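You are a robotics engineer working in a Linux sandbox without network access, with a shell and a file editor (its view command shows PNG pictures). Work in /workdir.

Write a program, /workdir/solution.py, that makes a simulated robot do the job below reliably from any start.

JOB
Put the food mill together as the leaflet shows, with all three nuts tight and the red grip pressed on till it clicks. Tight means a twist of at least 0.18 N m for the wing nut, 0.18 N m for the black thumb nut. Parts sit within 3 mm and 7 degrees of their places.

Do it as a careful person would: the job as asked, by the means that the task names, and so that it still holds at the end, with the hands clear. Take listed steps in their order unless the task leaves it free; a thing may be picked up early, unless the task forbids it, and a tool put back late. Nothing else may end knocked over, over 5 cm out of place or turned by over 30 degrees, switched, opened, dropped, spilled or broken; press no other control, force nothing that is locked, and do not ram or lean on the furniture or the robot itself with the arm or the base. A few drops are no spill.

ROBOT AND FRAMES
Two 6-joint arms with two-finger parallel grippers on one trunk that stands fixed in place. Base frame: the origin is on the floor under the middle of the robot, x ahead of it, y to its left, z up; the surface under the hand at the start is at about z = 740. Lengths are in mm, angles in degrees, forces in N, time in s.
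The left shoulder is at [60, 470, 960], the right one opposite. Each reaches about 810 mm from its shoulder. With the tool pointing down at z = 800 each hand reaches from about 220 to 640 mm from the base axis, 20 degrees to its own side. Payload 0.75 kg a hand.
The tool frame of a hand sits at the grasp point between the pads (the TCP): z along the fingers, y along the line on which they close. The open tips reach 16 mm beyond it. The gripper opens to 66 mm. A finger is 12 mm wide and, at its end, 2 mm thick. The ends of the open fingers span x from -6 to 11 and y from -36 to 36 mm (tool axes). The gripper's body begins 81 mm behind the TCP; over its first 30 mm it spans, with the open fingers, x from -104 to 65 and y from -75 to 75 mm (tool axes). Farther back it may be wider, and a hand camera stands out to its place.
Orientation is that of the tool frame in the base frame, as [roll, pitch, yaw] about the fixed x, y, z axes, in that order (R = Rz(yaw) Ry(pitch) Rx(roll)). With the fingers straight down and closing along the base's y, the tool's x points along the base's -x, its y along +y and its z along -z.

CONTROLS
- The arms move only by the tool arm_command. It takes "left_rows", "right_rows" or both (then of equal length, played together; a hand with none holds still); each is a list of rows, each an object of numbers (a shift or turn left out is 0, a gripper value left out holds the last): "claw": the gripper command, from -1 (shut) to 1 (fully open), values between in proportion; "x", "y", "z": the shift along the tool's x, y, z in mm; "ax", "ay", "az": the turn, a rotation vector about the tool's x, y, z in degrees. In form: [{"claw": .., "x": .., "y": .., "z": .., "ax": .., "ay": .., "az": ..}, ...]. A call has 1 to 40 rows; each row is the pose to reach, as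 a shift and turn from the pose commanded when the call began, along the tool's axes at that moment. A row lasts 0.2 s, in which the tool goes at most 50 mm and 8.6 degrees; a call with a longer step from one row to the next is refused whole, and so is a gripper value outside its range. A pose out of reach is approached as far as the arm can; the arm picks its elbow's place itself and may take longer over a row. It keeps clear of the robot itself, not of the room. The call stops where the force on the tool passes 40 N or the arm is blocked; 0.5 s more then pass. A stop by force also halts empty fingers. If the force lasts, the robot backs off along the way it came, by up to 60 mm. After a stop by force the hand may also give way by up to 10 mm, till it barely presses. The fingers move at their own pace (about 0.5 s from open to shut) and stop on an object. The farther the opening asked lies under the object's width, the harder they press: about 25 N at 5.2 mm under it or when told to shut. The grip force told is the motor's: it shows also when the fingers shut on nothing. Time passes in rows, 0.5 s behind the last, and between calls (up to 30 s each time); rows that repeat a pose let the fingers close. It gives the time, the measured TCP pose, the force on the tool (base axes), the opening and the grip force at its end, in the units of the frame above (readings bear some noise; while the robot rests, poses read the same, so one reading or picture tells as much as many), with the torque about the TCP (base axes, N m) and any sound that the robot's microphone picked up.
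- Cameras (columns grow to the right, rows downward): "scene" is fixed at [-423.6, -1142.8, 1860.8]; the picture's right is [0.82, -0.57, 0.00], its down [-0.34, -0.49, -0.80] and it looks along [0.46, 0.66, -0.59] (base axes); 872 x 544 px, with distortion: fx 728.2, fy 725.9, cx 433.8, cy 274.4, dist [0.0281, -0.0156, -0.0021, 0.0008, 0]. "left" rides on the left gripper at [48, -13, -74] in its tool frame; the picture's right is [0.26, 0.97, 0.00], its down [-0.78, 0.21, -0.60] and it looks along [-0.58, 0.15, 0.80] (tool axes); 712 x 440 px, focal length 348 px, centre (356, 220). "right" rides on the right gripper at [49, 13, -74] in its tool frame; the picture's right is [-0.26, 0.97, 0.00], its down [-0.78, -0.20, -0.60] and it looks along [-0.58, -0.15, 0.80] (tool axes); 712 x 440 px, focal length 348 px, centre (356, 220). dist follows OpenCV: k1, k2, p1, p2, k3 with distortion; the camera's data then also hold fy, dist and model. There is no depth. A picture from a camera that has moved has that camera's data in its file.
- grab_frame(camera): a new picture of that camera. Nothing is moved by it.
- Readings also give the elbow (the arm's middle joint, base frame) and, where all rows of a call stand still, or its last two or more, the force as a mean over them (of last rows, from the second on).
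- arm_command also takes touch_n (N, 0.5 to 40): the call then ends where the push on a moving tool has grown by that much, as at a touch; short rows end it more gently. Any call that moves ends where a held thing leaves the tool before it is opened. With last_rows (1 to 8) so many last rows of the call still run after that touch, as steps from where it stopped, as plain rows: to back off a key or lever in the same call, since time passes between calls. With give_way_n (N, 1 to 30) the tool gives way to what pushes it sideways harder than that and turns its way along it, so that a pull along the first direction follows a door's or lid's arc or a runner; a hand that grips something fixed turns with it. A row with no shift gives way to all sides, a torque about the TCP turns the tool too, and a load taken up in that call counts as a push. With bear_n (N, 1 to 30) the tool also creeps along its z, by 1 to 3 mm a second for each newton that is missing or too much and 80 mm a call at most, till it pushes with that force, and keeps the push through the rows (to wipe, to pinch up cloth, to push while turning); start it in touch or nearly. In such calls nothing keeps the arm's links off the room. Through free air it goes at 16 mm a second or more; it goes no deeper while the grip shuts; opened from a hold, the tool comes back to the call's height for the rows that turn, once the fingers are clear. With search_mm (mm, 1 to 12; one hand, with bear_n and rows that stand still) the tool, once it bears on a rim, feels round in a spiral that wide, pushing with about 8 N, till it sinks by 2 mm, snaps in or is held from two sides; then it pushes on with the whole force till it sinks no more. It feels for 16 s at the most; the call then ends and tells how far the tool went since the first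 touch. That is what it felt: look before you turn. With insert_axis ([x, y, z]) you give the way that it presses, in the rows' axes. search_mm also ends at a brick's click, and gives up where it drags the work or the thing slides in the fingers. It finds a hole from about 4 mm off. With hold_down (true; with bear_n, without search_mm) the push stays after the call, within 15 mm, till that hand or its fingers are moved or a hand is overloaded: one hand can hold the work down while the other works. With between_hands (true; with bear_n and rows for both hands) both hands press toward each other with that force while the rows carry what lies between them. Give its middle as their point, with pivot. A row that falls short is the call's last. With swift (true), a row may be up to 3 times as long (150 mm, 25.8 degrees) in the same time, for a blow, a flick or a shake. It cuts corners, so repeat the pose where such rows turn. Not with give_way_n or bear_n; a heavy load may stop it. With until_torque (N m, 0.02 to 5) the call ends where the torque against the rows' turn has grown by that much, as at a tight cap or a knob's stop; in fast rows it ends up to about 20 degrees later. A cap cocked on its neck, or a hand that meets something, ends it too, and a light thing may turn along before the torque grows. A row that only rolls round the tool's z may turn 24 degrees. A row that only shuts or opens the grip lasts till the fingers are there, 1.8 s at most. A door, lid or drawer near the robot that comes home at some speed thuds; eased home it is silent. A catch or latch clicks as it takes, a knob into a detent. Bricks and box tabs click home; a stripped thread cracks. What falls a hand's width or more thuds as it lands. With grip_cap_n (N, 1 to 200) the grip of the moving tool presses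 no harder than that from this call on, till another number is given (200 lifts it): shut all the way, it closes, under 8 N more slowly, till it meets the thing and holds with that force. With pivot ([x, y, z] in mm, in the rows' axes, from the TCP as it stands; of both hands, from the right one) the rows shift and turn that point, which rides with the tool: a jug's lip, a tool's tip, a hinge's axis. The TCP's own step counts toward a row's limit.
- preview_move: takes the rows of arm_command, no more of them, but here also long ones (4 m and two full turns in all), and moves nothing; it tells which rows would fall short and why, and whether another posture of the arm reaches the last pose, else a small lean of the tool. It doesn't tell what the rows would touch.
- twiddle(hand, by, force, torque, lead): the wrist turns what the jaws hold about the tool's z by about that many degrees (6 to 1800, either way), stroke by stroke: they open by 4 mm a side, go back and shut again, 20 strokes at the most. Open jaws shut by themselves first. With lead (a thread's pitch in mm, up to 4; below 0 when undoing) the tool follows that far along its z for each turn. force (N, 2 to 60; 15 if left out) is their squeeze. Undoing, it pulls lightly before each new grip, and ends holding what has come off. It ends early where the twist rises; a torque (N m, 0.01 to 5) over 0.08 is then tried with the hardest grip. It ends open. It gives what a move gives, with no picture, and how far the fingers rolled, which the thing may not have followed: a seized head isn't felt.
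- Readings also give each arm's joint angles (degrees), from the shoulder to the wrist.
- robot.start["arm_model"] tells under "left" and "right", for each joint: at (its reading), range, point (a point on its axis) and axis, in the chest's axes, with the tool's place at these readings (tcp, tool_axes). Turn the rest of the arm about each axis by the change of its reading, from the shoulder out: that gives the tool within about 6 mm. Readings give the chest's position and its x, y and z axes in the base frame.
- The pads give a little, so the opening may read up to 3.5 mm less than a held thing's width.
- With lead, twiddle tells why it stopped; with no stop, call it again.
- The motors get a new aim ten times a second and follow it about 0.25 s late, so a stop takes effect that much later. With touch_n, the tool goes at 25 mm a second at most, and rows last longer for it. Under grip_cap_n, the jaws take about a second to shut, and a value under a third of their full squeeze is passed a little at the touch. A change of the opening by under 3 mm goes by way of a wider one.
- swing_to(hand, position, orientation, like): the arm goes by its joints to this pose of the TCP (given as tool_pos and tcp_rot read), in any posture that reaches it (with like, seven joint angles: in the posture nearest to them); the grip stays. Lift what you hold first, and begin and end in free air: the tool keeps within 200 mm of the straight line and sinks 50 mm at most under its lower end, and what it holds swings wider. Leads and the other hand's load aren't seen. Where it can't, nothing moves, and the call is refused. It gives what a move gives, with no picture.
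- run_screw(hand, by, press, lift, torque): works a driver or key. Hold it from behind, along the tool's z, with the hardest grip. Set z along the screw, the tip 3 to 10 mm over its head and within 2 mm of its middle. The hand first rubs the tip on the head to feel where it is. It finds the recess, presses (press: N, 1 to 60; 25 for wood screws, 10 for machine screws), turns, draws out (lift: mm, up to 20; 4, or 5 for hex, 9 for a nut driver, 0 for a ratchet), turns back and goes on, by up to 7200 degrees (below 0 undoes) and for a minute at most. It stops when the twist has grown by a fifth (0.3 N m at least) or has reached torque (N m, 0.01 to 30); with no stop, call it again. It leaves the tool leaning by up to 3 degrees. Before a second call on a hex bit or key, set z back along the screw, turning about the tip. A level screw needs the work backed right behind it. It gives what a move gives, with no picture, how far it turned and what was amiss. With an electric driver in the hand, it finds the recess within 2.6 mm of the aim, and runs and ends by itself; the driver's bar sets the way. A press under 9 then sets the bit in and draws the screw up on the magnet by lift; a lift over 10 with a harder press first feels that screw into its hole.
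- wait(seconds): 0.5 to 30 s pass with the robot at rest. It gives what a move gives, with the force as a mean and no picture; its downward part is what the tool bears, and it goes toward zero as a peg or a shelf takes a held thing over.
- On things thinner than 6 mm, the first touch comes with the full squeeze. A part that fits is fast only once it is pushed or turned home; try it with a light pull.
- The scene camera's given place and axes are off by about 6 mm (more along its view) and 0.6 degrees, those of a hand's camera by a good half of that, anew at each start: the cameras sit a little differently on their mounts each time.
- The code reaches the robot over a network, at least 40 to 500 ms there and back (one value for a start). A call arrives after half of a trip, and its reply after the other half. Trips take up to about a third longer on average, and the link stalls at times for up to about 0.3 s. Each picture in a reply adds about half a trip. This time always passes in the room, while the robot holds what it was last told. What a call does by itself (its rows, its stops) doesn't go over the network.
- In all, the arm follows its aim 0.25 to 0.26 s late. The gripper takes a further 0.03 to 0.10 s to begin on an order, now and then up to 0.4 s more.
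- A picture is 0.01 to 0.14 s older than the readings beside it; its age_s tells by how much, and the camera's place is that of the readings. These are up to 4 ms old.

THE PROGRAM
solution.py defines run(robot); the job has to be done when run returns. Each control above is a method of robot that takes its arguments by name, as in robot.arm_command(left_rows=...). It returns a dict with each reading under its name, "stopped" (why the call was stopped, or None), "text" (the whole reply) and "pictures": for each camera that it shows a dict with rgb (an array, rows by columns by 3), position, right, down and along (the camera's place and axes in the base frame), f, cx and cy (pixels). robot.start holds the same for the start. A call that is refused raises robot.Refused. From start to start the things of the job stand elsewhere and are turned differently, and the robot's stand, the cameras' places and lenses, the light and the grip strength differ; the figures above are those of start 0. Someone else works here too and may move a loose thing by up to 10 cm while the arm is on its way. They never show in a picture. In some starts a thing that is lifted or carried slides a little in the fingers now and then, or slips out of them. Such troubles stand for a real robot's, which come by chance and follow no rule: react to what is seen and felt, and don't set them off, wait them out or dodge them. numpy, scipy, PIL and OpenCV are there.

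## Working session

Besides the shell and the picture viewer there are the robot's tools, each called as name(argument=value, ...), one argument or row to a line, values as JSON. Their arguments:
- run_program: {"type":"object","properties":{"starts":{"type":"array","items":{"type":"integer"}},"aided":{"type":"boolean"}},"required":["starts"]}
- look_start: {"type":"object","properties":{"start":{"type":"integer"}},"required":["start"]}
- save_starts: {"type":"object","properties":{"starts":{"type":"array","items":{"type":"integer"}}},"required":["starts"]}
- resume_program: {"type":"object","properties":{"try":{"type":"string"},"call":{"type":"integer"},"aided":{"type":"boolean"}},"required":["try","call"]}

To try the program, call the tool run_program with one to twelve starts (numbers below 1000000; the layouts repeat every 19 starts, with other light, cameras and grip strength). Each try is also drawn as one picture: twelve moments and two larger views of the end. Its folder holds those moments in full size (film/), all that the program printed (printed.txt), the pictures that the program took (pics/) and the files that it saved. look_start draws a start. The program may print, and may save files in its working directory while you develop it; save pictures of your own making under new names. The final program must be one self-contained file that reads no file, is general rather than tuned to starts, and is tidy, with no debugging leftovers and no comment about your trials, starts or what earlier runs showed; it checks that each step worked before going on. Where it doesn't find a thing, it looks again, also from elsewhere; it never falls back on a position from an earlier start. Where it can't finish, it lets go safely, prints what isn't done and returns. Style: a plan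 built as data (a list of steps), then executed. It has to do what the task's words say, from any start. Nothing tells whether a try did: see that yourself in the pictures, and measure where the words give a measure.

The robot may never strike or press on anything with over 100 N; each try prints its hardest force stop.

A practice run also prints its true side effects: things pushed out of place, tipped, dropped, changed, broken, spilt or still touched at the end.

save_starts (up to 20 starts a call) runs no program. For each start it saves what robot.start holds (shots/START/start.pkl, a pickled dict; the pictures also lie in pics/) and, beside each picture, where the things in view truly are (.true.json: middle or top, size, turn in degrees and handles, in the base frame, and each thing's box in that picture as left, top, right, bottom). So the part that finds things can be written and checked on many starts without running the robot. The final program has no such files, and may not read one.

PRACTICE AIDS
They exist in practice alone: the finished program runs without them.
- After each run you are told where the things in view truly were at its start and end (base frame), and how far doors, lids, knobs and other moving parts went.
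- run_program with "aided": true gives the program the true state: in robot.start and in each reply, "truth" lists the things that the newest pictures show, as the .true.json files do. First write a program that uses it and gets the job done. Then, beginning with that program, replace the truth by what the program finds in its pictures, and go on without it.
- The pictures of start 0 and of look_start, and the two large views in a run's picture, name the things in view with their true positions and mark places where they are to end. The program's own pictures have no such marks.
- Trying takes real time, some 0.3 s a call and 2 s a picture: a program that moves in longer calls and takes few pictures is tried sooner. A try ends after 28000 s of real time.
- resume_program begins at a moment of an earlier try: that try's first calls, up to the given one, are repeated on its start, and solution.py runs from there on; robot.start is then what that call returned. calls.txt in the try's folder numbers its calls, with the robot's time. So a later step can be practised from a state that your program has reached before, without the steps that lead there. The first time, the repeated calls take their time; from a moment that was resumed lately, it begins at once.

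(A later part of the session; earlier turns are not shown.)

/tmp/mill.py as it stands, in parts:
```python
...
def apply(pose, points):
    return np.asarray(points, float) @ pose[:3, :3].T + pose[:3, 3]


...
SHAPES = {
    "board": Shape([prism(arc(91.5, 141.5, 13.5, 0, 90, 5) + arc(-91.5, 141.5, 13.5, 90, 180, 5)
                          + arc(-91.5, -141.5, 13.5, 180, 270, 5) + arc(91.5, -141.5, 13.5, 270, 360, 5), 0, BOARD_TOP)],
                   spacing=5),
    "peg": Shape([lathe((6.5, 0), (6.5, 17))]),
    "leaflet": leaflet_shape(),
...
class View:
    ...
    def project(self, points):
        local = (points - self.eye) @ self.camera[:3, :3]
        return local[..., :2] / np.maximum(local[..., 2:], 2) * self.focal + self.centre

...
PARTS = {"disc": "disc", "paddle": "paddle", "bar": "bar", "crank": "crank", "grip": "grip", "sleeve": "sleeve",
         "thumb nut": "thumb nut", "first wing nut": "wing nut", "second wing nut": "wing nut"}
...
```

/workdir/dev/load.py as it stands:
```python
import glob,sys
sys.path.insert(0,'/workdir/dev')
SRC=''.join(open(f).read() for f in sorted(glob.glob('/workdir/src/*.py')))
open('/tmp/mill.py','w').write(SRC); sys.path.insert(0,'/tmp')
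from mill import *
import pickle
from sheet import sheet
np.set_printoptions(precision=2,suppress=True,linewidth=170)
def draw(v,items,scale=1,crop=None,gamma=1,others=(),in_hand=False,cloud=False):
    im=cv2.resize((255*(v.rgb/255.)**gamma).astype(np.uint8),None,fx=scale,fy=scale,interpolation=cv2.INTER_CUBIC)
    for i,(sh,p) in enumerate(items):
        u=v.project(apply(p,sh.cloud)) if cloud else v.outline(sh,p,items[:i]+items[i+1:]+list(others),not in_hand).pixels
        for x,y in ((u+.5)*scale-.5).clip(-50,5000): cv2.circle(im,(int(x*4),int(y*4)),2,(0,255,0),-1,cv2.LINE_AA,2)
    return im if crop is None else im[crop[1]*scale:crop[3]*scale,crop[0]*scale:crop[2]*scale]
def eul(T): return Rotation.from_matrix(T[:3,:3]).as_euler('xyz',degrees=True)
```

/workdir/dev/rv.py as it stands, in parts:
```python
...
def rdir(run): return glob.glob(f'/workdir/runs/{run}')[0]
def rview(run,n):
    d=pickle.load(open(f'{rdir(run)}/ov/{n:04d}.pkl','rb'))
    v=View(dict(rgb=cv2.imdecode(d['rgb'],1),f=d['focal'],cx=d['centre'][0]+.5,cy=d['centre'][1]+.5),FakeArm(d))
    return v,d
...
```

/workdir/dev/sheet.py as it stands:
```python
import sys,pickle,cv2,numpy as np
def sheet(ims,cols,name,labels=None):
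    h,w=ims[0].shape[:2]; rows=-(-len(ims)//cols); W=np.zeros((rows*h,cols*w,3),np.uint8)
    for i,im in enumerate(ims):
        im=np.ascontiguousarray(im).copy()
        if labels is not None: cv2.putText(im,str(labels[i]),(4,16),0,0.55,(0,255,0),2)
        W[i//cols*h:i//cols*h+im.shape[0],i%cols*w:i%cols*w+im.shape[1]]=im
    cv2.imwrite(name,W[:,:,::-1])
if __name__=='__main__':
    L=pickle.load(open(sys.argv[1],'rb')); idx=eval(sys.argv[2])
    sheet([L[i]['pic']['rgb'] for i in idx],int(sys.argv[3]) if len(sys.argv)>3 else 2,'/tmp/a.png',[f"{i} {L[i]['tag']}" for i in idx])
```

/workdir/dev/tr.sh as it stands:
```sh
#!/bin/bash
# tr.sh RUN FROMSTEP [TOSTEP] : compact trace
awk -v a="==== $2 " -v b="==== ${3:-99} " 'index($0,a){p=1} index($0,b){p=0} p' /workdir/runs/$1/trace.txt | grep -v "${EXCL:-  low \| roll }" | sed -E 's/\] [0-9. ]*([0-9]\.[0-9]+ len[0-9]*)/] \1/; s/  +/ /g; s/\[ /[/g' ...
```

run_program(
  starts=[79,85,86,89,93,94,95,97,99,100,102,108],
  aided=true,
)

```text
start 79: the program ran to its end; ended at 1431 s after 686 calls; force stops 0; side effects: none; picture: runs/033_start79/film.png
truly, at the start (base frame, mm): food mill hopper middle [476.0, 100.0, 806.0], turned -90.0 degrees; sieve disc middle [365.0, 312.0, 758.0], turned 7.0 degrees; mill paddle middle [518.0, 458.0, 800.0], turned -94.0 degrees; spacer sleeve middle [648.0, 204.0, 761.0], turned -96.0 degrees; bridge bar middle [482.0, -302.0, 751.0], turned 79.0 degrees; mill crank middle [575.0, -73.0, 761.0], turned 26.0 degrees; wing nut middle [333.0, -315.0, 748.0], turned 160.0 degrees; wing nut middle [305.0, 67.0, 748.0], turned 1.0 degrees; black thumb nut middle [350.0, -128.0, 757.0], turned -81.0 degrees; red crank grip middle [290.0, 136.0,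 759.0], turned -180.0 degrees; blue drying board middle [440.0, -155.0, 744.0], turned -92.0 degrees; blue drying board middle [450.0, 374.0, 753.0], turned -85.0 degrees
truly, at the end (base frame, mm): food mill hopper middle [448.0, 69.0, 806.0], turned -88.0 degrees; sieve disc middle [409.0, 68.0, 794.0], turned -20.0 degrees; mill paddle middle [408.0, 69.0, 838.0], turned 12.0 degrees; spacer sleeve middle [409.0, 69.0, 830.0], turned -1.0 degrees; bridge bar middle [409.0, 68.0, 856.0], turned -88.0 degrees; mill crank middle [376.0, 59.0, 875.0], turned -163.0 degrees; wing nut middle [407.0, 174.0, 868.0], turned -30.0 degrees; black thumb nut middle [407.0, 69.0, 887.0], turned -91.0 degrees; red crank grip middle [342.0, 49.0, 890.0], turned 132.0 degrees; blue drying board middle [451.0, 374.0, 753.0], turned -85.0 degrees
set the paddle on the disc: something slipped out of the left hand
screw on the first wing nut: the first wing nut is not down on its seat
screw on the first wing nut: the first wing nut is not down on its seat
screw on the first wing nut: the first wing nut is not down on its seat
DONE 686 calls 1430 s, cpu 128

start 85: the program ran to its end; ended at 1567 s after 692 calls; force stops 0; side effects: none; picture: runs/033_start85/film.png
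truly, at the start (base frame, mm): food mill hopper middle [516.0, 95.0, 806.0], turned -87.0 degrees; sieve disc middle [412.0, 327.0, 758.0], turned 32.0 degrees; mill paddle middle [609.0, 418.0, 800.0], turned 113.0 degrees; spacer sleeve middle [470.0, 433.0, 770.0], turned -174.0 degrees; bridge bar middle [579.0, -299.0, 751.0], turned -119.0 degrees; mill crank middle [694.0, -147.0, 758.0], turned 12.0 degrees; wing nut middle [619.0, -129.0, 757.0], turned 123.0 degrees; wing nut middle [558.0, -84.0, 757.0], turned -97.0 degrees; black thumb nut middle [322.0, -147.0, 748.0], turned 49.0 degrees; red crank grip middle [475.0, -352.0, 759.0], turned -131.0 degrees; blue drying board middle [514.0, -158.0, 744.0], turned -92.0 degrees; blue drying board middle [531.0, 360.0, 753.0], turned -84.0 degrees
truly, at the end (base frame, mm): food mill hopper middle [437.0, 64.0, 806.0], turned -87.0 degrees; sieve disc middle [399.0, 61.0, 794.0], turned -12.0 degrees; mill paddle middle [399.0, 62.0, 838.0], turned -165.0 degrees; spacer sleeve middle [400.0, 62.0, 830.0], turned -128.0 degrees; bridge bar middle [398.0, 62.0, 856.0], turned -87.0 degrees; mill crank middle [368.0, 50.0, 876.0], turned -160.0 degrees; wing nut middle [405.0, -44.0, 868.0], turned 111.0 degrees; wing nut middle [392.0, 167.0, 868.0], turned -144.0 degrees; black thumb nut middle [399.0, 62.0, 886.0], turned -104.0 degrees; red crank grip middle [335.0, 38.0, 891.0], turned -110.0 degrees; blue drying board middle [531.0, 360.0, 753.0], turned -84.0 degrees
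screw on the thumb nut: the thumb nut caught 5 mm short of its seat
DONE 692 calls 1567 s, cpu 115

start 86: the program ran to its end; ended at 1293 s after 616 calls; force stops 0; side effects: none; picture: runs/033_start86/film.png
truly, at the start (base frame, mm): food mill hopper middle [511.0, 14.0, 806.0], turned -91.0 degrees; sieve disc middle [381.0, 336.0, 758.0], turned 93.0 degrees; mill paddle middle [501.0, 247.0, 800.0], turned 176.0 degrees; spacer sleeve middle [341.0, 2.0, 761.0], turned -142.0 degrees; bridge bar middle [457.0, -338.0, 753.0], turned -173.0 degrees; mill crank middle [338.0, -170.0, 757.0], turned 108.0 degrees; wing nut middle [415.0, -403.0, 748.0], turned -21.0 degrees; wing nut middle [478.0, -141.0, 748.0], turned 83.0 degrees; black thumb nut middle [497.0, -437.0, 748.0], turned 64.0 degrees; red crank grip middle [535.0, -154.0, 759.0], turned 108.0 degrees; blue drying board middle [503.0, 268.0, 753.0], turned -94.0 degrees; blue drying board middle [506.0, -270.0, 744.0], turned -90.0 degrees
truly, at the end (base frame, mm): food mill hopper middle [440.0, 36.0, 806.0], turned -97.0 degrees; sieve disc middle [401.0, 42.0, 794.0], turned 56.0 degrees; mill paddle middle [401.0, 41.0, 838.0], turned -152.0 degrees; spacer sleeve middle [400.0, 41.0, 830.0], turned -126.0 degrees; bridge bar middle [401.0, 42.0, 856.0], turned 83.0 degrees; mill crank middle [420.0, 13.0, 876.0], turned -57.0 degrees; wing nut middle [414.0, 146.0, 868.0], turned -116.0 degrees; wing nut middle [388.0, -64.0, 868.0], turned -74.0 degrees; black thumb nut middle [402.0, 41.0, 887.0], turned 27.0 degrees; red crank grip middle [439.0, -16.0, 890.0], turned 122.0 degrees
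DONE 616 calls 1293 s, cpu 116

start 89: the program ran to its end; ended at 1450 s after 637 calls; force stops 0; side effects: none; picture: runs/033_start89/film.png
truly, at the start (base frame, mm): food mill hopper middle [460.0, 7.0, 806.0], turned -95.0 degrees; sieve disc middle [281.0, 225.0, 758.0], turned -69.0 degrees; mill paddle middle [376.0, 414.0, 792.0], turned -151.0 degrees; spacer sleeve middle [548.0, 336.0, 770.0], turned 113.0 degrees; bridge bar middle [536.0, -440.0, 744.0], turned 24.0 degrees; mill crank middle [279.0, 2.0, 752.0], turned 103.0 degrees; wing nut middle [393.0, -277.0, 757.0], turned -59.0 degrees; wing nut middle [651.0, -314.0, 748.0], turned -83.0 degrees; black thumb nut middle [647.0, -256.0, 748.0], turned -58.0 degrees; red crank grip middle [270.0, -131.0, 759.0], turned 17.0 degrees; blue drying board middle [456.0, -270.0, 744.0], turned -90.0 degrees; blue drying board middle [443.0, 269.0, 753.0], turned -92.0 degrees
truly, at the end (base frame, mm): food mill hopper middle [418.0, 39.0, 806.0], turned -100.0 degrees; sieve disc middle [379.0, 47.0, 794.0], turned -39.0 degrees; mill paddle middle [379.0, 46.0, 838.0], turned 27.0 degrees; spacer sleeve middle [380.0, 46.0, 830.0], turned -59.0 degrees; bridge bar middle [379.0, 46.0, 856.0], turned 80.0 degrees; mill crank middle [397.0, 17.0, 876.0], turned -58.0 degrees; wing nut middle [398.0, 150.0, 868.0], turned -170.0 degrees; wing nut middle [362.0, -59.0, 868.0], turned -83.0 degrees; black thumb nut middle [379.0, 46.0, 886.0], turned 128.0 degrees; red crank grip middle [415.0, -12.0, 890.0], turned -23.0 degrees; blue drying board middle [443.0, 269.0, 753.0], turned -92.0 degrees; blue drying board middle [456.0, -270.0, 744.0], turned -90.0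 degrees
DONE 637 calls 1450 s, cpu 104

start 93: the program ran to its end; ended at 1179 s after 567 calls; force stops 0; side effects: none; picture: runs/033_start93/film.png
truly, at the start (base frame, mm): food mill hopper middle [476.0, 50.0, 806.0], turned -90.0 degrees; sieve disc middle [453.0, 276.0, 758.0], turned -135.0 degrees; mill paddle middle [587.0, 257.0, 800.0], turned 179.0 degrees; spacer sleeve middle [322.0, 472.0, 761.0], turned -39.0 degrees; bridge bar middle [570.0, -323.0, 752.0], turned 98.0 degrees; mill crank middle [386.0, -181.0, 761.0], turned -99.0 degrees; wing nut middle [555.0, -121.0, 757.0], turned 1.0 degrees; wing nut middle [503.0, -79.0, 746.0], turned -3.0 degrees; black thumb nut middle [433.0, -115.0, 757.0], turned 20.0 degrees; red crank grip middle [474.0, -394.0, 759.0], turned -89.0 degrees; blue drying board middle [468.0, -204.0, 744.0], turned -87.0 degrees; blue drying board middle [479.0, 306.0, 753.0], turned -91.0 degrees
truly, at the end (base frame, mm): food mill hopper middle [388.0, 46.0, 806.0], turned -95.0 degrees; sieve disc middle [348.0, 50.0, 794.0], turned -172.0 degrees; mill paddle middle [349.0, 49.0, 838.0], turned -152.0 degrees; spacer sleeve middle [350.0, 50.0, 830.0], turned 3.0 degrees; bridge bar middle [350.0, 49.0, 856.0], turned -95.0 degrees; mill crank middle [369.0, 20.0, 875.0], turned -57.0 degrees; wing nut middle [359.0, 155.0, 868.0], turned -32.0 degrees; wing nut middle [341.0, -56.0, 868.0], turned -32.0 degrees; black thumb nut middle [351.0, 48.0, 887.0], turned -13.0 degrees; red crank grip middle [388.0, -9.0, 889.0], turned -45.0 degrees; blue drying board middle [479.0, 306.0, 753.0], turned -91.0 degrees
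DONE 567 calls 1179 s, cpu 110

start 94: the program ran to its end; ended at 1225 s after 617 calls; force stops 0; side effects: none; picture: runs/033_start94/film.png
truly, at the start (base frame, mm): food mill hopper middle [524.0, 49.0, 806.0], turned 89.0 degrees; sieve disc middle [308.0, 268.0, 758.0], turned -152.0 degrees; mill paddle middle [515.0, 457.0, 792.0], turned -111.0 degrees; spacer sleeve middle [375.0, 399.0, 770.0], turned -17.0 degrees; bridge bar middle [498.0, -402.0, 744.0], turned 150.0 degrees; mill crank middle [326.0, -13.0, 752.0], turned -96.0 degrees; wing nut middle [347.0, -158.0, 757.0], turned 121.0 degrees; wing nut middle [387.0, -273.0, 757.0], turned 140.0 degrees; black thumb nut middle [412.0, -104.0, 757.0], turned 4.0 degrees; red crank grip middle [321.0, 96.0, 759.0], turned -172.0 degrees; blue drying board middle [485.0, -201.0, 744.0], turned -88.0 degrees; blue drying board middle [460.0, 314.0, 753.0], turned -93.0 degrees
truly, at the end (base frame, mm): food mill hopper middle [320.0, 53.0, 806.0], turned 85.0 degrees; sieve disc middle [358.0, 50.0, 794.0], turned -171.0 degrees; mill paddle middle [359.0, 49.0, 838.0], turned -142.0 degrees; spacer sleeve middle [359.0, 49.0, 830.0], turned -22.0 degrees; bridge bar middle [359.0, 49.0, 856.0], turned -95.0 degrees; mill crank middle [383.0, 24.0, 875.0], turned -47.0 degrees; wing nut middle [350.0, -56.0, 868.0], turned 179.0 degrees; black thumb nut middle [360.0, 48.0, 887.0], turned -99.0 degrees; red crank grip middle [407.0, -2.0, 889.0], turned -162.0 degrees; blue drying board middle [460.0, 314.0, 753.0], turned -93.0 degrees
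DONE 617 calls 1224 s, cpu 107

start 95: the program ran to its end; ended at 1457 s after 751 calls; force stops 0; side effects: none; picture: runs/033_start95/film.png
truly, at the start (base frame, mm): food mill hopper middle [420.0, 100.0, 806.0], turned -93.0 degrees; sieve disc middle [290.0, 323.0, 758.0], turned 27.0 degrees; mill paddle middle [465.0, 413.0, 800.0], turned 11.0 degrees; spacer sleeve middle [352.0, 427.0, 770.0], turned 28.0 degrees; bridge bar middle [335.0, -300.0, 751.0], turned -55.0 degrees; mill crank middle [332.0, -113.0, 761.0], turned 148.0 degrees; wing nut middle [564.0, -270.0, 749.0], turned 145.0 degrees; black thumb nut middle [452.0, -165.0, 757.0], turned 29.0 degrees; red crank grip middle [538.0, -68.0, 768.0], turned 115.0 degrees; blue drying board middle [398.0, -162.0, 744.0], turned -89.0 degrees
truly, at the end (base frame, mm): food mill hopper middle [423.0, 104.0, 806.0], turned -94.0 degrees; sieve disc middle [384.0, 107.0, 794.0], turned 7.0 degrees; mill paddle middle [384.0, 107.0, 838.0], turned -33.0 degrees; spacer sleeve middle [383.0, 106.0, 830.0], turned 23.0 degrees; bridge bar middle [384.0, 107.0, 856.0], turned 87.0 degrees; mill crank middle [365.0, 79.0, 874.0], turned -123.0 degrees; wing nut middle [377.0, 1.0, 868.0], turned 133.0 degrees; wing nut middle [391.0, 212.0, 868.0], turned 87.0 degrees; red crank grip middle [538.0, -66.0, 768.0], turned 116.0 degrees; blue drying board middle [406.0, 370.0, 753.0], turned -90.0 degrees
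screw on the thumb nut: a pose is out of the right arm's reach
screw on the thumb nut: the thumb nut is not where it seemed to be
screw on the thumb nut: the thumb nut is not where it seemed to be
screw on the thumb nut: a pose is out of the right arm's reach
NOT DONE: screw on the thumb nut

start 97: the program ran to its end; ended at 1019 s after 567 calls; force stops 0; side effects: none; picture: runs/033_start97/film.png
truly, at the start (base frame, mm): food mill hopper middle [400.0, 35.0, 806.0], turned 88.0 degrees; sieve disc middle [363.0, 384.0, 758.0], turned -118.0 degrees; mill paddle middle [538.0, 241.0, 800.0], turned 93.0 degrees; spacer sleeve middle [598.0, 76.0, 761.0], turned -167.0 degrees; bridge bar middle [486.0, -397.0, 744.0], turned 18.0 degrees; mill crank middle [418.0, -290.0, 761.0], turned 3.0 degrees; wing nut middle [431.0, -91.0, 746.0], turned 173.0 degrees; wing nut middle [368.0, -150.0, 757.0], turned 99.0 degrees; black thumb nut middle [376.0, -207.0, 757.0], turned 10.0 degrees; red crank grip middle [314.0, -307.0, 768.0], turned -173.0 degrees; blue drying board middle [448.0, -216.0, 744.0], turned -92.0 degrees; blue drying board middle [491.0, 322.0, 753.0], turned -79.0 degrees
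truly, at the end (base frame, mm): food mill hopper middle [320.0, 56.0, 806.0], turned 87.0 degrees; sieve disc middle [359.0, 55.0, 794.0], turned -166.0 degrees; mill paddle middle [359.0, 55.0, 838.0], turned 61.0 degrees; spacer sleeve middle [359.0, 56.0, 830.0], turned 157.0 degrees; bridge bar middle [359.0, 54.0, 856.0], turned -93.0 degrees; mill crank middle [418.0, -290.0, 761.0], turned 3.0 degrees; wing nut middle [350.0, -48.0, 875.0], turned -151.0 degrees; wing nut middle [364.0, 160.0, 868.0], turned 40.0 degrees; black thumb nut middle [375.0, -206.0, 757.0], turned 11.0 degrees; red crank grip middle [314.0, -307.0, 768.0], turned -173.0 degrees; blue drying board middle [491.0, 322.0, 753.0], turned -79.0 degrees
screw on the second wing nut: the second wing nut does not sit in its place
screw on the second wing nut: the second wing nut is not to be seen
screw on the second wing nut: the second wing nut is not to be seen
screw on the second wing nut: the second wing nut is not to be seen
NOT DONE: screw on the second wing nut

start 99: the program ran to its end; ended at 1289 s after 642 calls; force stops 0; side effects: none; picture: runs/033_start99/film.png
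truly, at the start (base frame, mm): food mill hopper middle [521.0, 122.0, 806.0], turned 91.0 degrees; sieve disc middle [627.0, 444.0, 758.0], turned 107.0 degrees; mill paddle middle [481.0, 505.0, 793.0], turned -147.0 degrees; spacer sleeve middle [341.0, 267.0, 761.0], turned -11.0 degrees; bridge bar middle [519.0, -231.0, 753.0], turned -1.0 degrees; mill crank middle [509.0, -56.0, 761.0], turned -100.0 degrees; wing nut middle [394.0, -322.0, 748.0], turned 10.0 degrees; wing nut middle [601.0, -132.0, 757.0], turned -137.0 degrees; black thumb nut middle [578.0, -276.0, 754.0], turned -93.0 degrees; red crank grip middle [517.0, -327.0, 759.0], turned 37.0 degrees; blue drying board middle [520.0, -161.0, 744.0], turned -91.0 degrees; blue drying board middle [535.0, 369.0, 753.0], turned -92.0 degrees
truly, at the end (base frame, mm): food mill hopper middle [369.0, 57.0, 806.0], turned 89.0 degrees; sieve disc middle [407.0, 58.0, 794.0], turned 45.0 degrees; mill paddle middle [407.0, 56.0, 838.0], turned -148.0 degrees; spacer sleeve middle [407.0, 57.0, 830.0], turned 55.0 degrees; bridge bar middle [407.0, 57.0, 856.0], turned 89.0 degrees; mill crank middle [428.0, 29.0, 875.0], turned -53.0 degrees; wing nut middle [409.0, 163.0, 868.0], turned -130.0 degrees; wing nut middle [406.0, -49.0, 868.0], turned -161.0 degrees; black thumb nut middle [408.0, 55.0, 887.0], turned -32.0 degrees; red crank grip middle [450.0, 1.0, 890.0], turned 37.0 degrees; blue drying board middle [535.0, 369.0, 753.0], turned -92.0 degrees
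DONE 642 calls 1289 s, cpu 108

start 100: the program ran to its end; ended at 1467 s after 738 calls; force stops 0; side effects: none; picture: runs/033_start100/film.png
truly, at the start (base frame, mm): food mill hopper middle [476.0, 50.0, 806.0], turned -90.0 degrees; sieve disc middle [329.0, 289.0, 758.0], turned 122.0 degrees; mill paddle middle [395.0, 484.0, 791.0], turned -46.0 degrees; spacer sleeve middle [635.0, 286.0, 761.0], turned -41.0 degrees; bridge bar middle [388.0, -218.0, 753.0], turned -79.0 degrees; mill crank middle [300.0, 45.0, 752.0], turned 77.0 degrees; wing nut middle [663.0, -190.0, 748.0], turned 70.0 degrees; wing nut middle [469.0, -141.0, 757.0], turned -175.0 degrees; black thumb nut middle [500.0, -344.0, 748.0], turned -12.0 degrees; red crank grip middle [280.0, -149.0, 753.0], turned -88.0 degrees; blue drying board middle [456.0, 320.0, 753.0], turned -90.0 degrees; blue drying board middle [456.0, -220.0, 744.0], turned -90.0 degrees
truly, at the end (base frame, mm): food mill hopper middle [434.0, 39.0, 806.0], turned -85.0 degrees; sieve disc middle [397.0, 34.0, 794.0], turned 114.0 degrees; mill paddle middle [396.0, 34.0, 838.0], turned -9.0 degrees; spacer sleeve middle [396.0, 34.0, 830.0], turned 156.0 degrees; bridge bar middle [397.0, 35.0, 856.0], turned -85.0 degrees; mill crank middle [362.0, 37.0, 875.0], turned 176.0 degrees; wing nut middle [386.0, 141.0, 868.0], turned 25.0 degrees; wing nut middle [405.0, -70.0, 868.0], turned 167.0 degrees; black thumb nut middle [395.0, 34.0, 887.0], turned -6.0 degrees; red crank grip middle [327.0, 39.0, 890.0], turned -166.0 degrees; blue drying board middle [456.0, 320.0, 753.0], turned -90.0 degrees
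DONE 738 calls 1467 s, cpu 128

start 102: the program ran to its end; ended at 1430 s after 630 calls; force stops 0; side effects: none; picture: runs/033_start102/film.png
truly, at the start (base frame, mm): food mill hopper middle [510.0, 104.0, 806.0], turned -89.0 degrees; sieve disc middle [388.0, 413.0, 758.0], turned -172.0 degrees; mill paddle middle [642.0, 383.0, 800.0], turned 144.0 degrees; spacer sleeve middle [553.0, 460.0, 770.0], turned -65.0 degrees; bridge bar middle [474.0, -310.0, 750.0], turned -68.0 degrees; mill crank middle [369.0, -86.0, 761.0], turned -160.0 degrees; wing nut middle [600.0, -248.0, 757.0], turned -144.0 degrees; wing nut middle [634.0, -205.0, 757.0], turned 170.0 degrees; black thumb nut middle [621.0, -69.0, 754.0], turned 161.0 degrees; red crank grip middle [334.0, -200.0, 768.0], turned -24.0 degrees; blue drying board middle [492.0, -163.0, 744.0], turned -100.0 degrees; blue drying board middle [520.0, 371.0, 753.0], turned -92.0 degrees
truly, at the end (base frame, mm): food mill hopper middle [431.0, 61.0, 806.0], turned -84.0 degrees; sieve disc middle [393.0, 58.0, 794.0], turned 149.0 degrees; mill paddle middle [394.0, 58.0, 838.0], turned -172.0 degrees; spacer sleeve middle [394.0, 58.0, 830.0], turned -51.0 degrees; bridge bar middle [393.0, 58.0, 856.0], turned 96.0 degrees; mill crank middle [361.0, 50.0, 876.0], turned -167.0 degrees; wing nut middle [404.0, -49.0, 868.0], turned 177.0 degrees; wing nut middle [381.0, 162.0, 868.0], turned -133.0 degrees; black thumb nut middle [394.0, 58.0, 886.0], turned 97.0 degrees; red crank grip middle [327.0, 43.0, 891.0], turned -52.0 degrees; blue drying board middle [520.0, 371.0, 753.0], turned -92.0 degrees
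screw on the first wing nut: the fingers did not shut on the first wing nut as they should
DONE 630 calls 1430 s, cpu 115

start 108: the program ran to its end; ended at 1720 s after 836 calls; force stops 0; side effects: none; picture: runs/033_start108/film.png
truly, at the start (base frame, mm): food mill hopper middle [460.0, 8.0, 806.0], turned -95.0 degrees; sieve disc middle [280.0, 225.0, 758.0], turned -69.0 degrees; mill paddle middle [376.0, 414.0, 792.0], turned -151.0 degrees; spacer sleeve middle [548.0, 336.0, 770.0], turned 113.0 degrees; bridge bar middle [536.0, -440.0, 744.0], turned 24.0 degrees; mill crank middle [279.0, 2.0, 752.0], turned 103.0 degrees; wing nut middle [393.0, -277.0, 757.0], turned -59.0 degrees; wing nut middle [651.0, -314.0, 748.0], turned -83.0 degrees; black thumb nut middle [648.0, -256.0, 748.0], turned -58.0 degrees; red crank grip middle [270.0, -131.0, 759.0], turned 17.0 degrees; blue drying board middle [443.0, 269.0, 753.0], turned -92.0 degrees; blue drying board middle [456.0, -270.0, 744.0], turned -90.0 degrees
truly, at the end (base frame, mm): food mill hopper middle [420.0, 34.0, 806.0], turned -98.0 degrees; bridge bar middle [380.0, 38.0, 856.0], turned 82.0 degrees; mill crank middle [403.0, 15.0, 876.0], turned -45.0 degrees; wing nut middle [396.0, 144.0, 868.0], turned 148.0 degrees; black thumb nut middle [380.0, 39.0, 887.0], turned -78.0 degrees; red crank grip middle [379.0, -1.0, 804.0], turned -88.0 degrees; blue drying board middle [443.0, 269.0, 753.0], turned -92.0 degrees; blue drying board middle [451.0, -272.0, 744.0], turned -90.0 degrees
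press the grip on: the grip did not click
press the grip on: the grip is not to be seen
press the grip on: the grip is not to be seen
press the grip on: the grip is not to be seen
NOT DONE: press the grip on
```

```bash
cd /workdir/dev; EXCL=XXX W=190 ./tr.sh 033_start95 9 | head -90
```

```text
[386 776s] ==== 9 set the crank on the square (cpu 77)
[392 791s] locate crank [364.9 -130. 750. ] t0 [-1.8 -1.3 1.3 -1.5 0.9 -0.3] 0.69 len1823 | true-off [6.7 -1.5 1.1] tilt 0 z [749.0, 773.0]
[392 791s] take crank right cost 2.4 hold 7 tilt 28->28 open 36/36 to [389.6 110.1 865.2] t0
[401 802s] settle [-0.5 2.4 2. ]
[404 805s] grip o19.1 [-0. 0. -0.2 -0.2 -0.1 -0.8] 0.64 len845
[407 812s] grip o19.1 [-0.2 -0.2 1. 0.1 -0.4 0.2] 0.62 len848
[407 812s] track True [-1.1 -2.2 1.3 -0.5 0.4 0.2] 0.52 len1899
[407 812s] on mill paddle [-0.5 -0.2 0. 0. -0. 0.7] 0.34 len107
[410 815s] grip o19.1 [0.7 0.1 -1.1 -0.3 0.7 -0.1] 0.56 len844
[410 815s] track True [0.4 1.2 1.6 0.1 -0.1 -0.1] 0.27 len1861
[410 815s] on mill paddle [0.2 -0.8 -0. 0. -0. 0.4] 0.65 len74
[411 818s] force right [13.2, 22.0, -0.5]
[412 818s] force right [11.7, 21.9, -1.5]
[412 818s] settle [0.3 0.3 -0.8]
[413 821s] low [0.3 0.2 -1. 0. -0.1 -0.2] z 147.0 F [1.6 1.4 3.4]
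[414 822s] low [0.3 0.7 -0.4 0. -0.1 -0.1] z 138.6 F [1.4 1.7 4. ]
[415 823s] low [-0.1 0.3 -1.1 0. -0. -0. ] z 128.9 F [1.7 2.1 3.6]
[416 824s] low [0.2 0.6 0.3 0.1 -0.1 -0. ] z 125.8 F [2.5 2.7 4.5]
[416 824s] lower -> -2.2 F [2.5 2.7 4.5]
[416 824s] let go crank [389.5 109.4 865.8] t0
[427 846s] mill True [0.5 -0.1 -3.1 0.1 -0.3 -0. ] 0.59 len4163
[427 846s] on mill paddle [0.6 0.7 0. 0. 0. -0.4] 0.59 len724
[427 846s] inspect crank [-0.2 0.4 0.4 3.3 0. -89.1] 0.55 len1287 | true-off [8.7 4.7 0.7] tilt 3 z [860.0, 889.0]
[427 846s] ==== 10 screw on the thumb nut (cpu 84)
[433 861s] locate thumb nut [457.6 -164.3 766.1] t180 [-0.4 -0.5 2.3 0.2 -1.7 0.5] 0.49 len1045 | true-off [4.6 0.7 0.6] tilt 0 z [749.0, 766.0]
[433 861s] take thumb nut right cost 36.4 hold 7.5 tilt 5->5 open 42/42 to [450. -150. 765.9] t180
[442 877s] settle [1.5 1.1 3.4]
[445 880s] grip o25.0 [-0.7 0. -0.8 0. -0.8 -0. ] 0.55 len623
[448 883s] grip o23.9 [0.2 -0. 0.1 -0. 0.1 0. ] 0.54 len596
[449 885s] let go thumb nut [449.1 -151.1 765.2] t179
[456 896s] locate thumb nut [449. -150.7 766.2] t180 [-0.6 -0.2 0.9 0. -0.6 -27.7] 0.51 len1020 | true-off [5. 1.2 0.7] tilt 0 z [749.0, 766.0]
[456 896s] take thumb nut right cost 11.3 hold 7.5 tilt 47->43 open 42/42 to [407.4 -179.2 761.7] t92
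[461 909s] settle [0.2 -0.2 0.4]
[464 912s] grip o24.7 [-10.3 -0.1 -6.8 -0.3 -0. 0.3] 0.59 len606
[467 918s] grip o24.5 [9.1 0.1 8. 0.5 -5.5 -0.4] 0.46 len546
[468 921s] let go thumb nut [405. -178. 765.5] t91
[476 934s] locate thumb nut [387.6 -177.7 762.7] t91 [-17.4 0.2 -3. -3. -7.4 -177. ] 0.41 len854 | true-off [4.1 2.1 0.6] tilt 90 z [746.0, 777.0]
[476 934s] take thumb nut right cost 3.3 hold 7.5 tilt 49->42 open 42/42 to [389.8 109.4 884.1] t0
[481 943s] settle [-0. 0.4 0.5]
[484 946s] grip o24.5 [1.5 0.2 -0.7 1.3 18.1 1. ] 0.57 len502
[488 957s] grip o24.5 [0.1 -0. -0.3 0.2 -0.4 0.1] 0.65 len453
[488 957s] track True [-1.1 -2.3 0.1 -0.3 0.1 0. ] 0.70 len1895
[488 957s] on mill crank [-0.9 -1. 0. -0. -0. -0.3] 0.41 len372
[489 959s] TROUBLE Trouble("a pose is out of the right arm's reach") <follow:806 <travel:1288 <go:1299 <insert:1917 <put_on:2079 <screw_on:2181
[493 967s] grip o24.5 [0. 0.1 -0. 0. 0.1 0. ] 0.74 len366
[494 969s] let go thumb nut [302.2 -75.2 754.9] t12
[505 990s] mill True [1.4 2.3 0. 0.2 -0.2 0.1] 0.62 len4156
[505 990s] on mill crank [0.3 0.6 0. -0. -0. 0.2] 0.59 len1248
[511 1004s] locate thumb nut [304. -77.1 766.1] t180 [2.1 -2.1 10.9 121.3 -120.3 12.1] 0.53 len980 | true-off [5. 0.9 0.6] tilt 0 z [749.0, 766.0]
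[511 1004s] take thumb nut right cost 12.2 hold 7.5 tilt 40->50 open 42/34 to [357.4 -104.2 761.7] t92
[521 1020s] settle [3. 0.5 1.8]
[524 1023s] grip o24.6 [0.8 -0.1 4.5 0.7 18. 0.5] 0.67 len409
[529 1034s] grip o24.3 [0.6 0.1 0.2 0. -0.1 -0. ] 0.53 len444
[530 1036s] force right [-11.8, -9.2, 17.4]
[530 1036s] let go thumb nut [359.4 -103. 767.7] t92
[540 1053s] SEARCH thumb nut
[544 1060s] found [('grip', ([544.0, -67.0], 1)), ('thumb nut', None)]
[569 1103s] mill True [0.5 -0.9 0.1 -0.1 0.3 -0.1] 0.58 len5042
[569 1103s] found [('grip', ([544.0, -64.0], 2)), ('thumb nut', ([350.0, -93.0], 93))]
[573 1114s] SEARCH thumb nut
[577 1121s] found [('grip', ([544.0, -64.0], 2)), ('thumb nut', ([362.0, -99.0], 93))]
[582 1129s] TROUBLE Trouble('the thumb nut is not where it seemed to be') <locate:1374 <w:2294 <choose_way:2040 <put_on:2077 <screw_on:2181 <carry_out:2219
[589 1144s] mill True [-0.4 0.8 -0.4 0.3 0. -0.3] 0.66 len3816
[589 1144s] on mill crank [-0.3 0.6 0. -0. 0. -0.2] 0.51 len1116
[589 1144s] SEARCH thumb nut
[595 1159s] found [('grip', ([544.0, -64.0], 2)), ('thumb nut', ([362.0, -99.0], 93))]
[599 1165s] SEARCH thumb nut
[603 1172s] found [('grip', ([544.0, -64.0], 2)), ('thumb nut', None)]
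[628 1215s] mill True [0.1 -0.3 0.7 -0.3 -0.1 0.4] 0.58 len5208
[628 1215s] found [('grip', ([544.0, -64.0], 2)), ('thumb nut', None)]
[656 1265s] mill True [-0. 0.2 -1. -0. -0.2 0.1] 0.62 len8165
[656 1265s] found [('grip', ([544.0, -64.0], 2)), ('thumb nut', ([350.0, -93.0], 93))]
[664 1286s] SEARCH thumb nut
[668 1293s] found [('grip', ([544.0, -64.0], 2)), ('thumb nut', ([362.0, -99.0], 93))]
[673 1301s] TROUBLE Trouble('the thumb nut is not where it seemed to be') <locate:1374 <w:2294 <choose_way:2040 <put_on:2077 <screw_on:2181 <carry_out:2219
[680 1317s] mill True [-0.5 1. 1.4 0.2 -0.1 -0.2] 0.59 len4327
[680 1317s] on mill crank [0.2 0. 0. 0. 0. -0. ] 0.58 len1108
[680 1317s] SEARCH thumb nut
[688 1334s] found [('grip', ([544.0, -64.0], 2)), ('thumb nut', ([361.0, -99.0], 92))]
[692 1340s] SEARCH thumb nut
[697 1348s] found [('grip', ([544.0, -64.0], 2)), ('thumb nut', None)]
[722 1390s] mill True [0.4 -0.6 -1. -0.1 0.2 0.2] 0.59 len5125
[722 1390s] found [('grip', ([544.0, -64.0], 2)), ('thumb nut', ([350.0, -93.0], 95))]
[727 1403s] locate thumb nut [348.2 -93.6 763.1] t91 False 0.47 0.47 0.23 0.19 0.23 0.44 0.39 len880 | true-off [3.8 2.2 1. ] tilt 90 z [746.0, 777.0]
[727 1403s] take thumb nut right cost 3.6 hold 7.5 tilt 50->42 open 42/42 to [389.8 110. 884. ] t0
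[732 1419s] settle [0.5 -0.5 0.2]
[735 1422s] grip o24.9 [1. -0. 1.1 1.3 18.5 1.1] 0.60 len480
[739 1430s] grip o24.9 [0.2 0. -0.8 0.2 -0.5 0.1] 0.79 len449
[739 1430s] track True [-1.3 -2. 0.4 -0.1 -0.3 -0.1] 0.77 len1825
[739 1430s] on mill crank [0. -0.8 0. -0. 0. 0.9] 0.44 len429
```

```bash
cd /workdir/dev; cat > crop.py <<'E'
# crop.py run:n[,n*]:thing ... [half] : crops round a thing (as recorded after the look), outline from the overlay
import sys,os
from rv import *
from sheet import sheet
args=sys.argv[1:]; half=int(args.pop()) if ':' not in args[-1] else 70
ims=[];lab=[]
for a in args:
    r,ns,name=a.split(':'); have=sorted({int(f[:4]) for f in os.listdir(rdir(r)+'/ov')})
    for n in ns.split(','):
        for k in [h for h in have if h<=int(n.strip('*'))][-2 if '*' in n else -1:]:
            v,d=rview(r,k)
            nm=name.replace('_',' ')
            if nm=='hand': p=apply(v.tool,[0,0,8])
            elif nm[0].isdigit(): p=np.array(list(map(float,nm.split('/'))))
            else: p=apply(d['things'][nm],SHAPES[PARTS.get(nm,nm)].middle)
            x,y=(2*v.project(p)).astype(int); f=f'{rdir(r)}/ov/{k:04d}.jpg'
            im=cv2.imread(f)[:,:,::-1] if os.path.exists(f) and not os.environ.get('RAW') else cv2.resize(v.rgb,None,fx=2,fy=2,interpolation=cv2.INTER_CUBIC)
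            im=np.pad(im,((600,600),(600,600),(0,0)))[y+600-2*half:y+600+2*half,x+600-2*half:x+600+2*half]
            im=(255*(im/255.)**float(os.environ.get('G',.7))).astype(np.uint8)
            ims.append(cv2.resize(im,(340,340),interpolation=cv2.INTER_CUBIC)); lab.append(f'{r[-3:]} {k}')
sheet(ims,min(len(ims),4),'/tmp/a.png',lab)
E
python crop.py '033_start95:433*,456*:thumb_nut' '033_start95:464,467,484,524,735:hand' '032_start77:153,156,159:hand' 70
```

```text
(no output)
```

View /tmp/a.png

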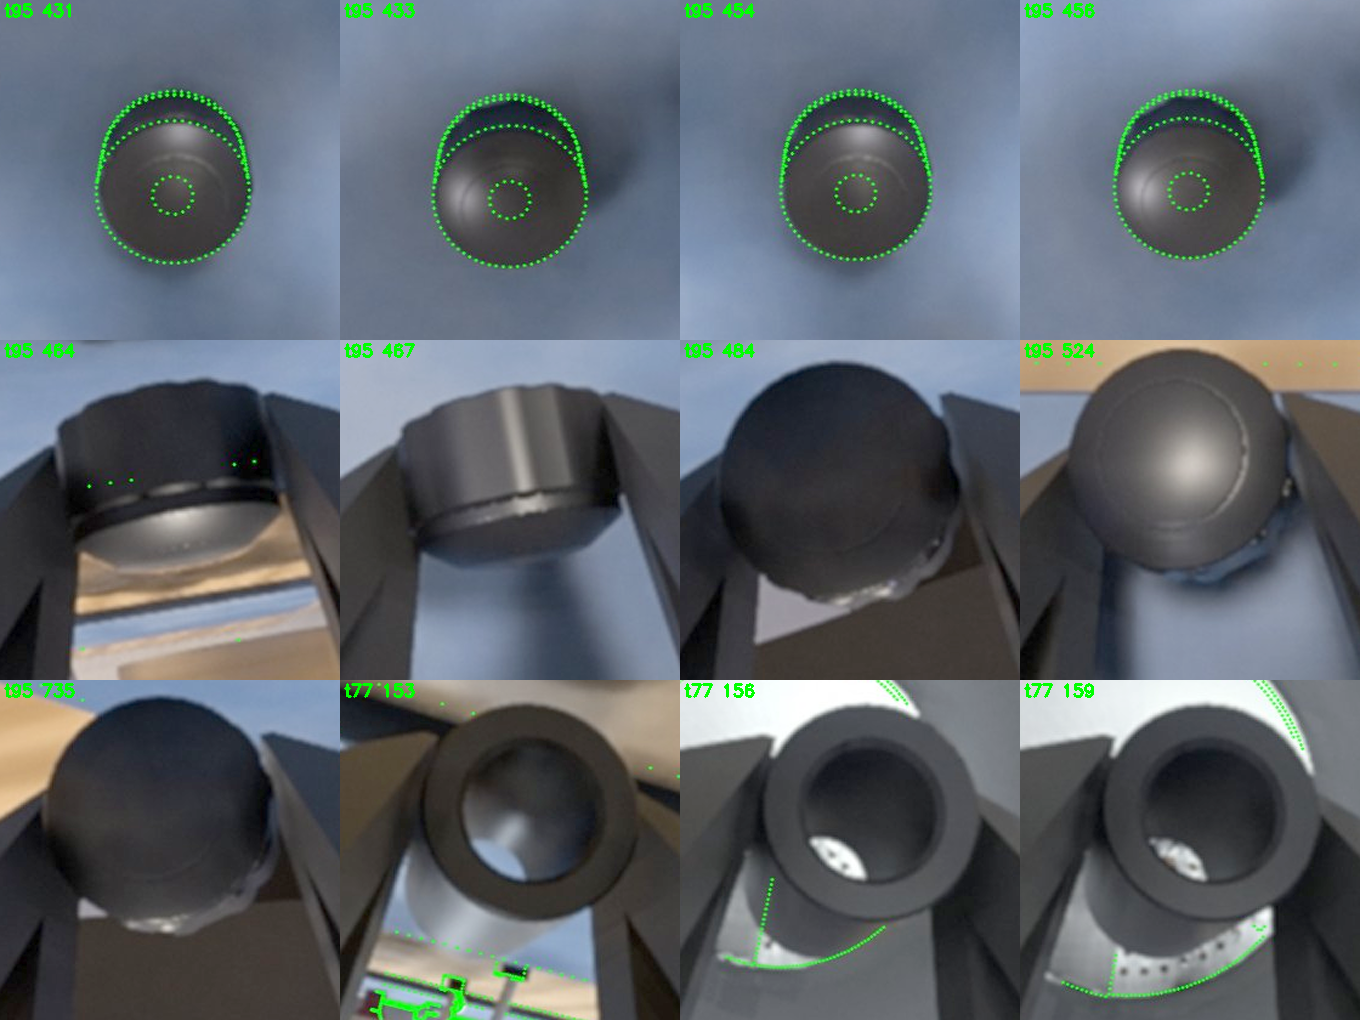

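```bash
cd /workdir/dev; RAW=1 G=.6 python crop.py '033_start95:476*,540*,573*,582*,727*:350/-93/762' '033_start95:476*:388/-178/762' 60;  grep -n "thumb" /workdir/runs/032_start86/trace.txt | cut -c1-150 | tail -8
```

```text
245:[ 603 1235s] found [('grip', ([536.0, -165.0], 3)), ('thumb nut', None)]
246:[ 603 1235s] TROUBLE Trouble('the thumb nut is not to be seen')  <search:1359 <w:2295 <locate:1365 <w:2295 <choose_way:2042 <put_on:2078
249:[ 609 1254s]  inspect thumb nut False 0.16 0.17 len427 
250:[ 609 1254s] SEARCH thumb nut
251:[ 614 1264s] found [('grip', ([536.0, -165.0], 3)), ('thumb nut', None)]
253:[ 639 1308s] found [('grip', ([536.0, -165.0], 3)), ('thumb nut', None)]
255:[ 667 1360s] found [('grip', ([537.0, -165.0], 3)), ('thumb nut', None)]
256:[ 667 1360s] TROUBLE Trouble('the thumb nut is not to be seen')  <search:1359 <w:2295 <locate:1365 <w:2295 <choose_way:2042 <put_on:2078
```

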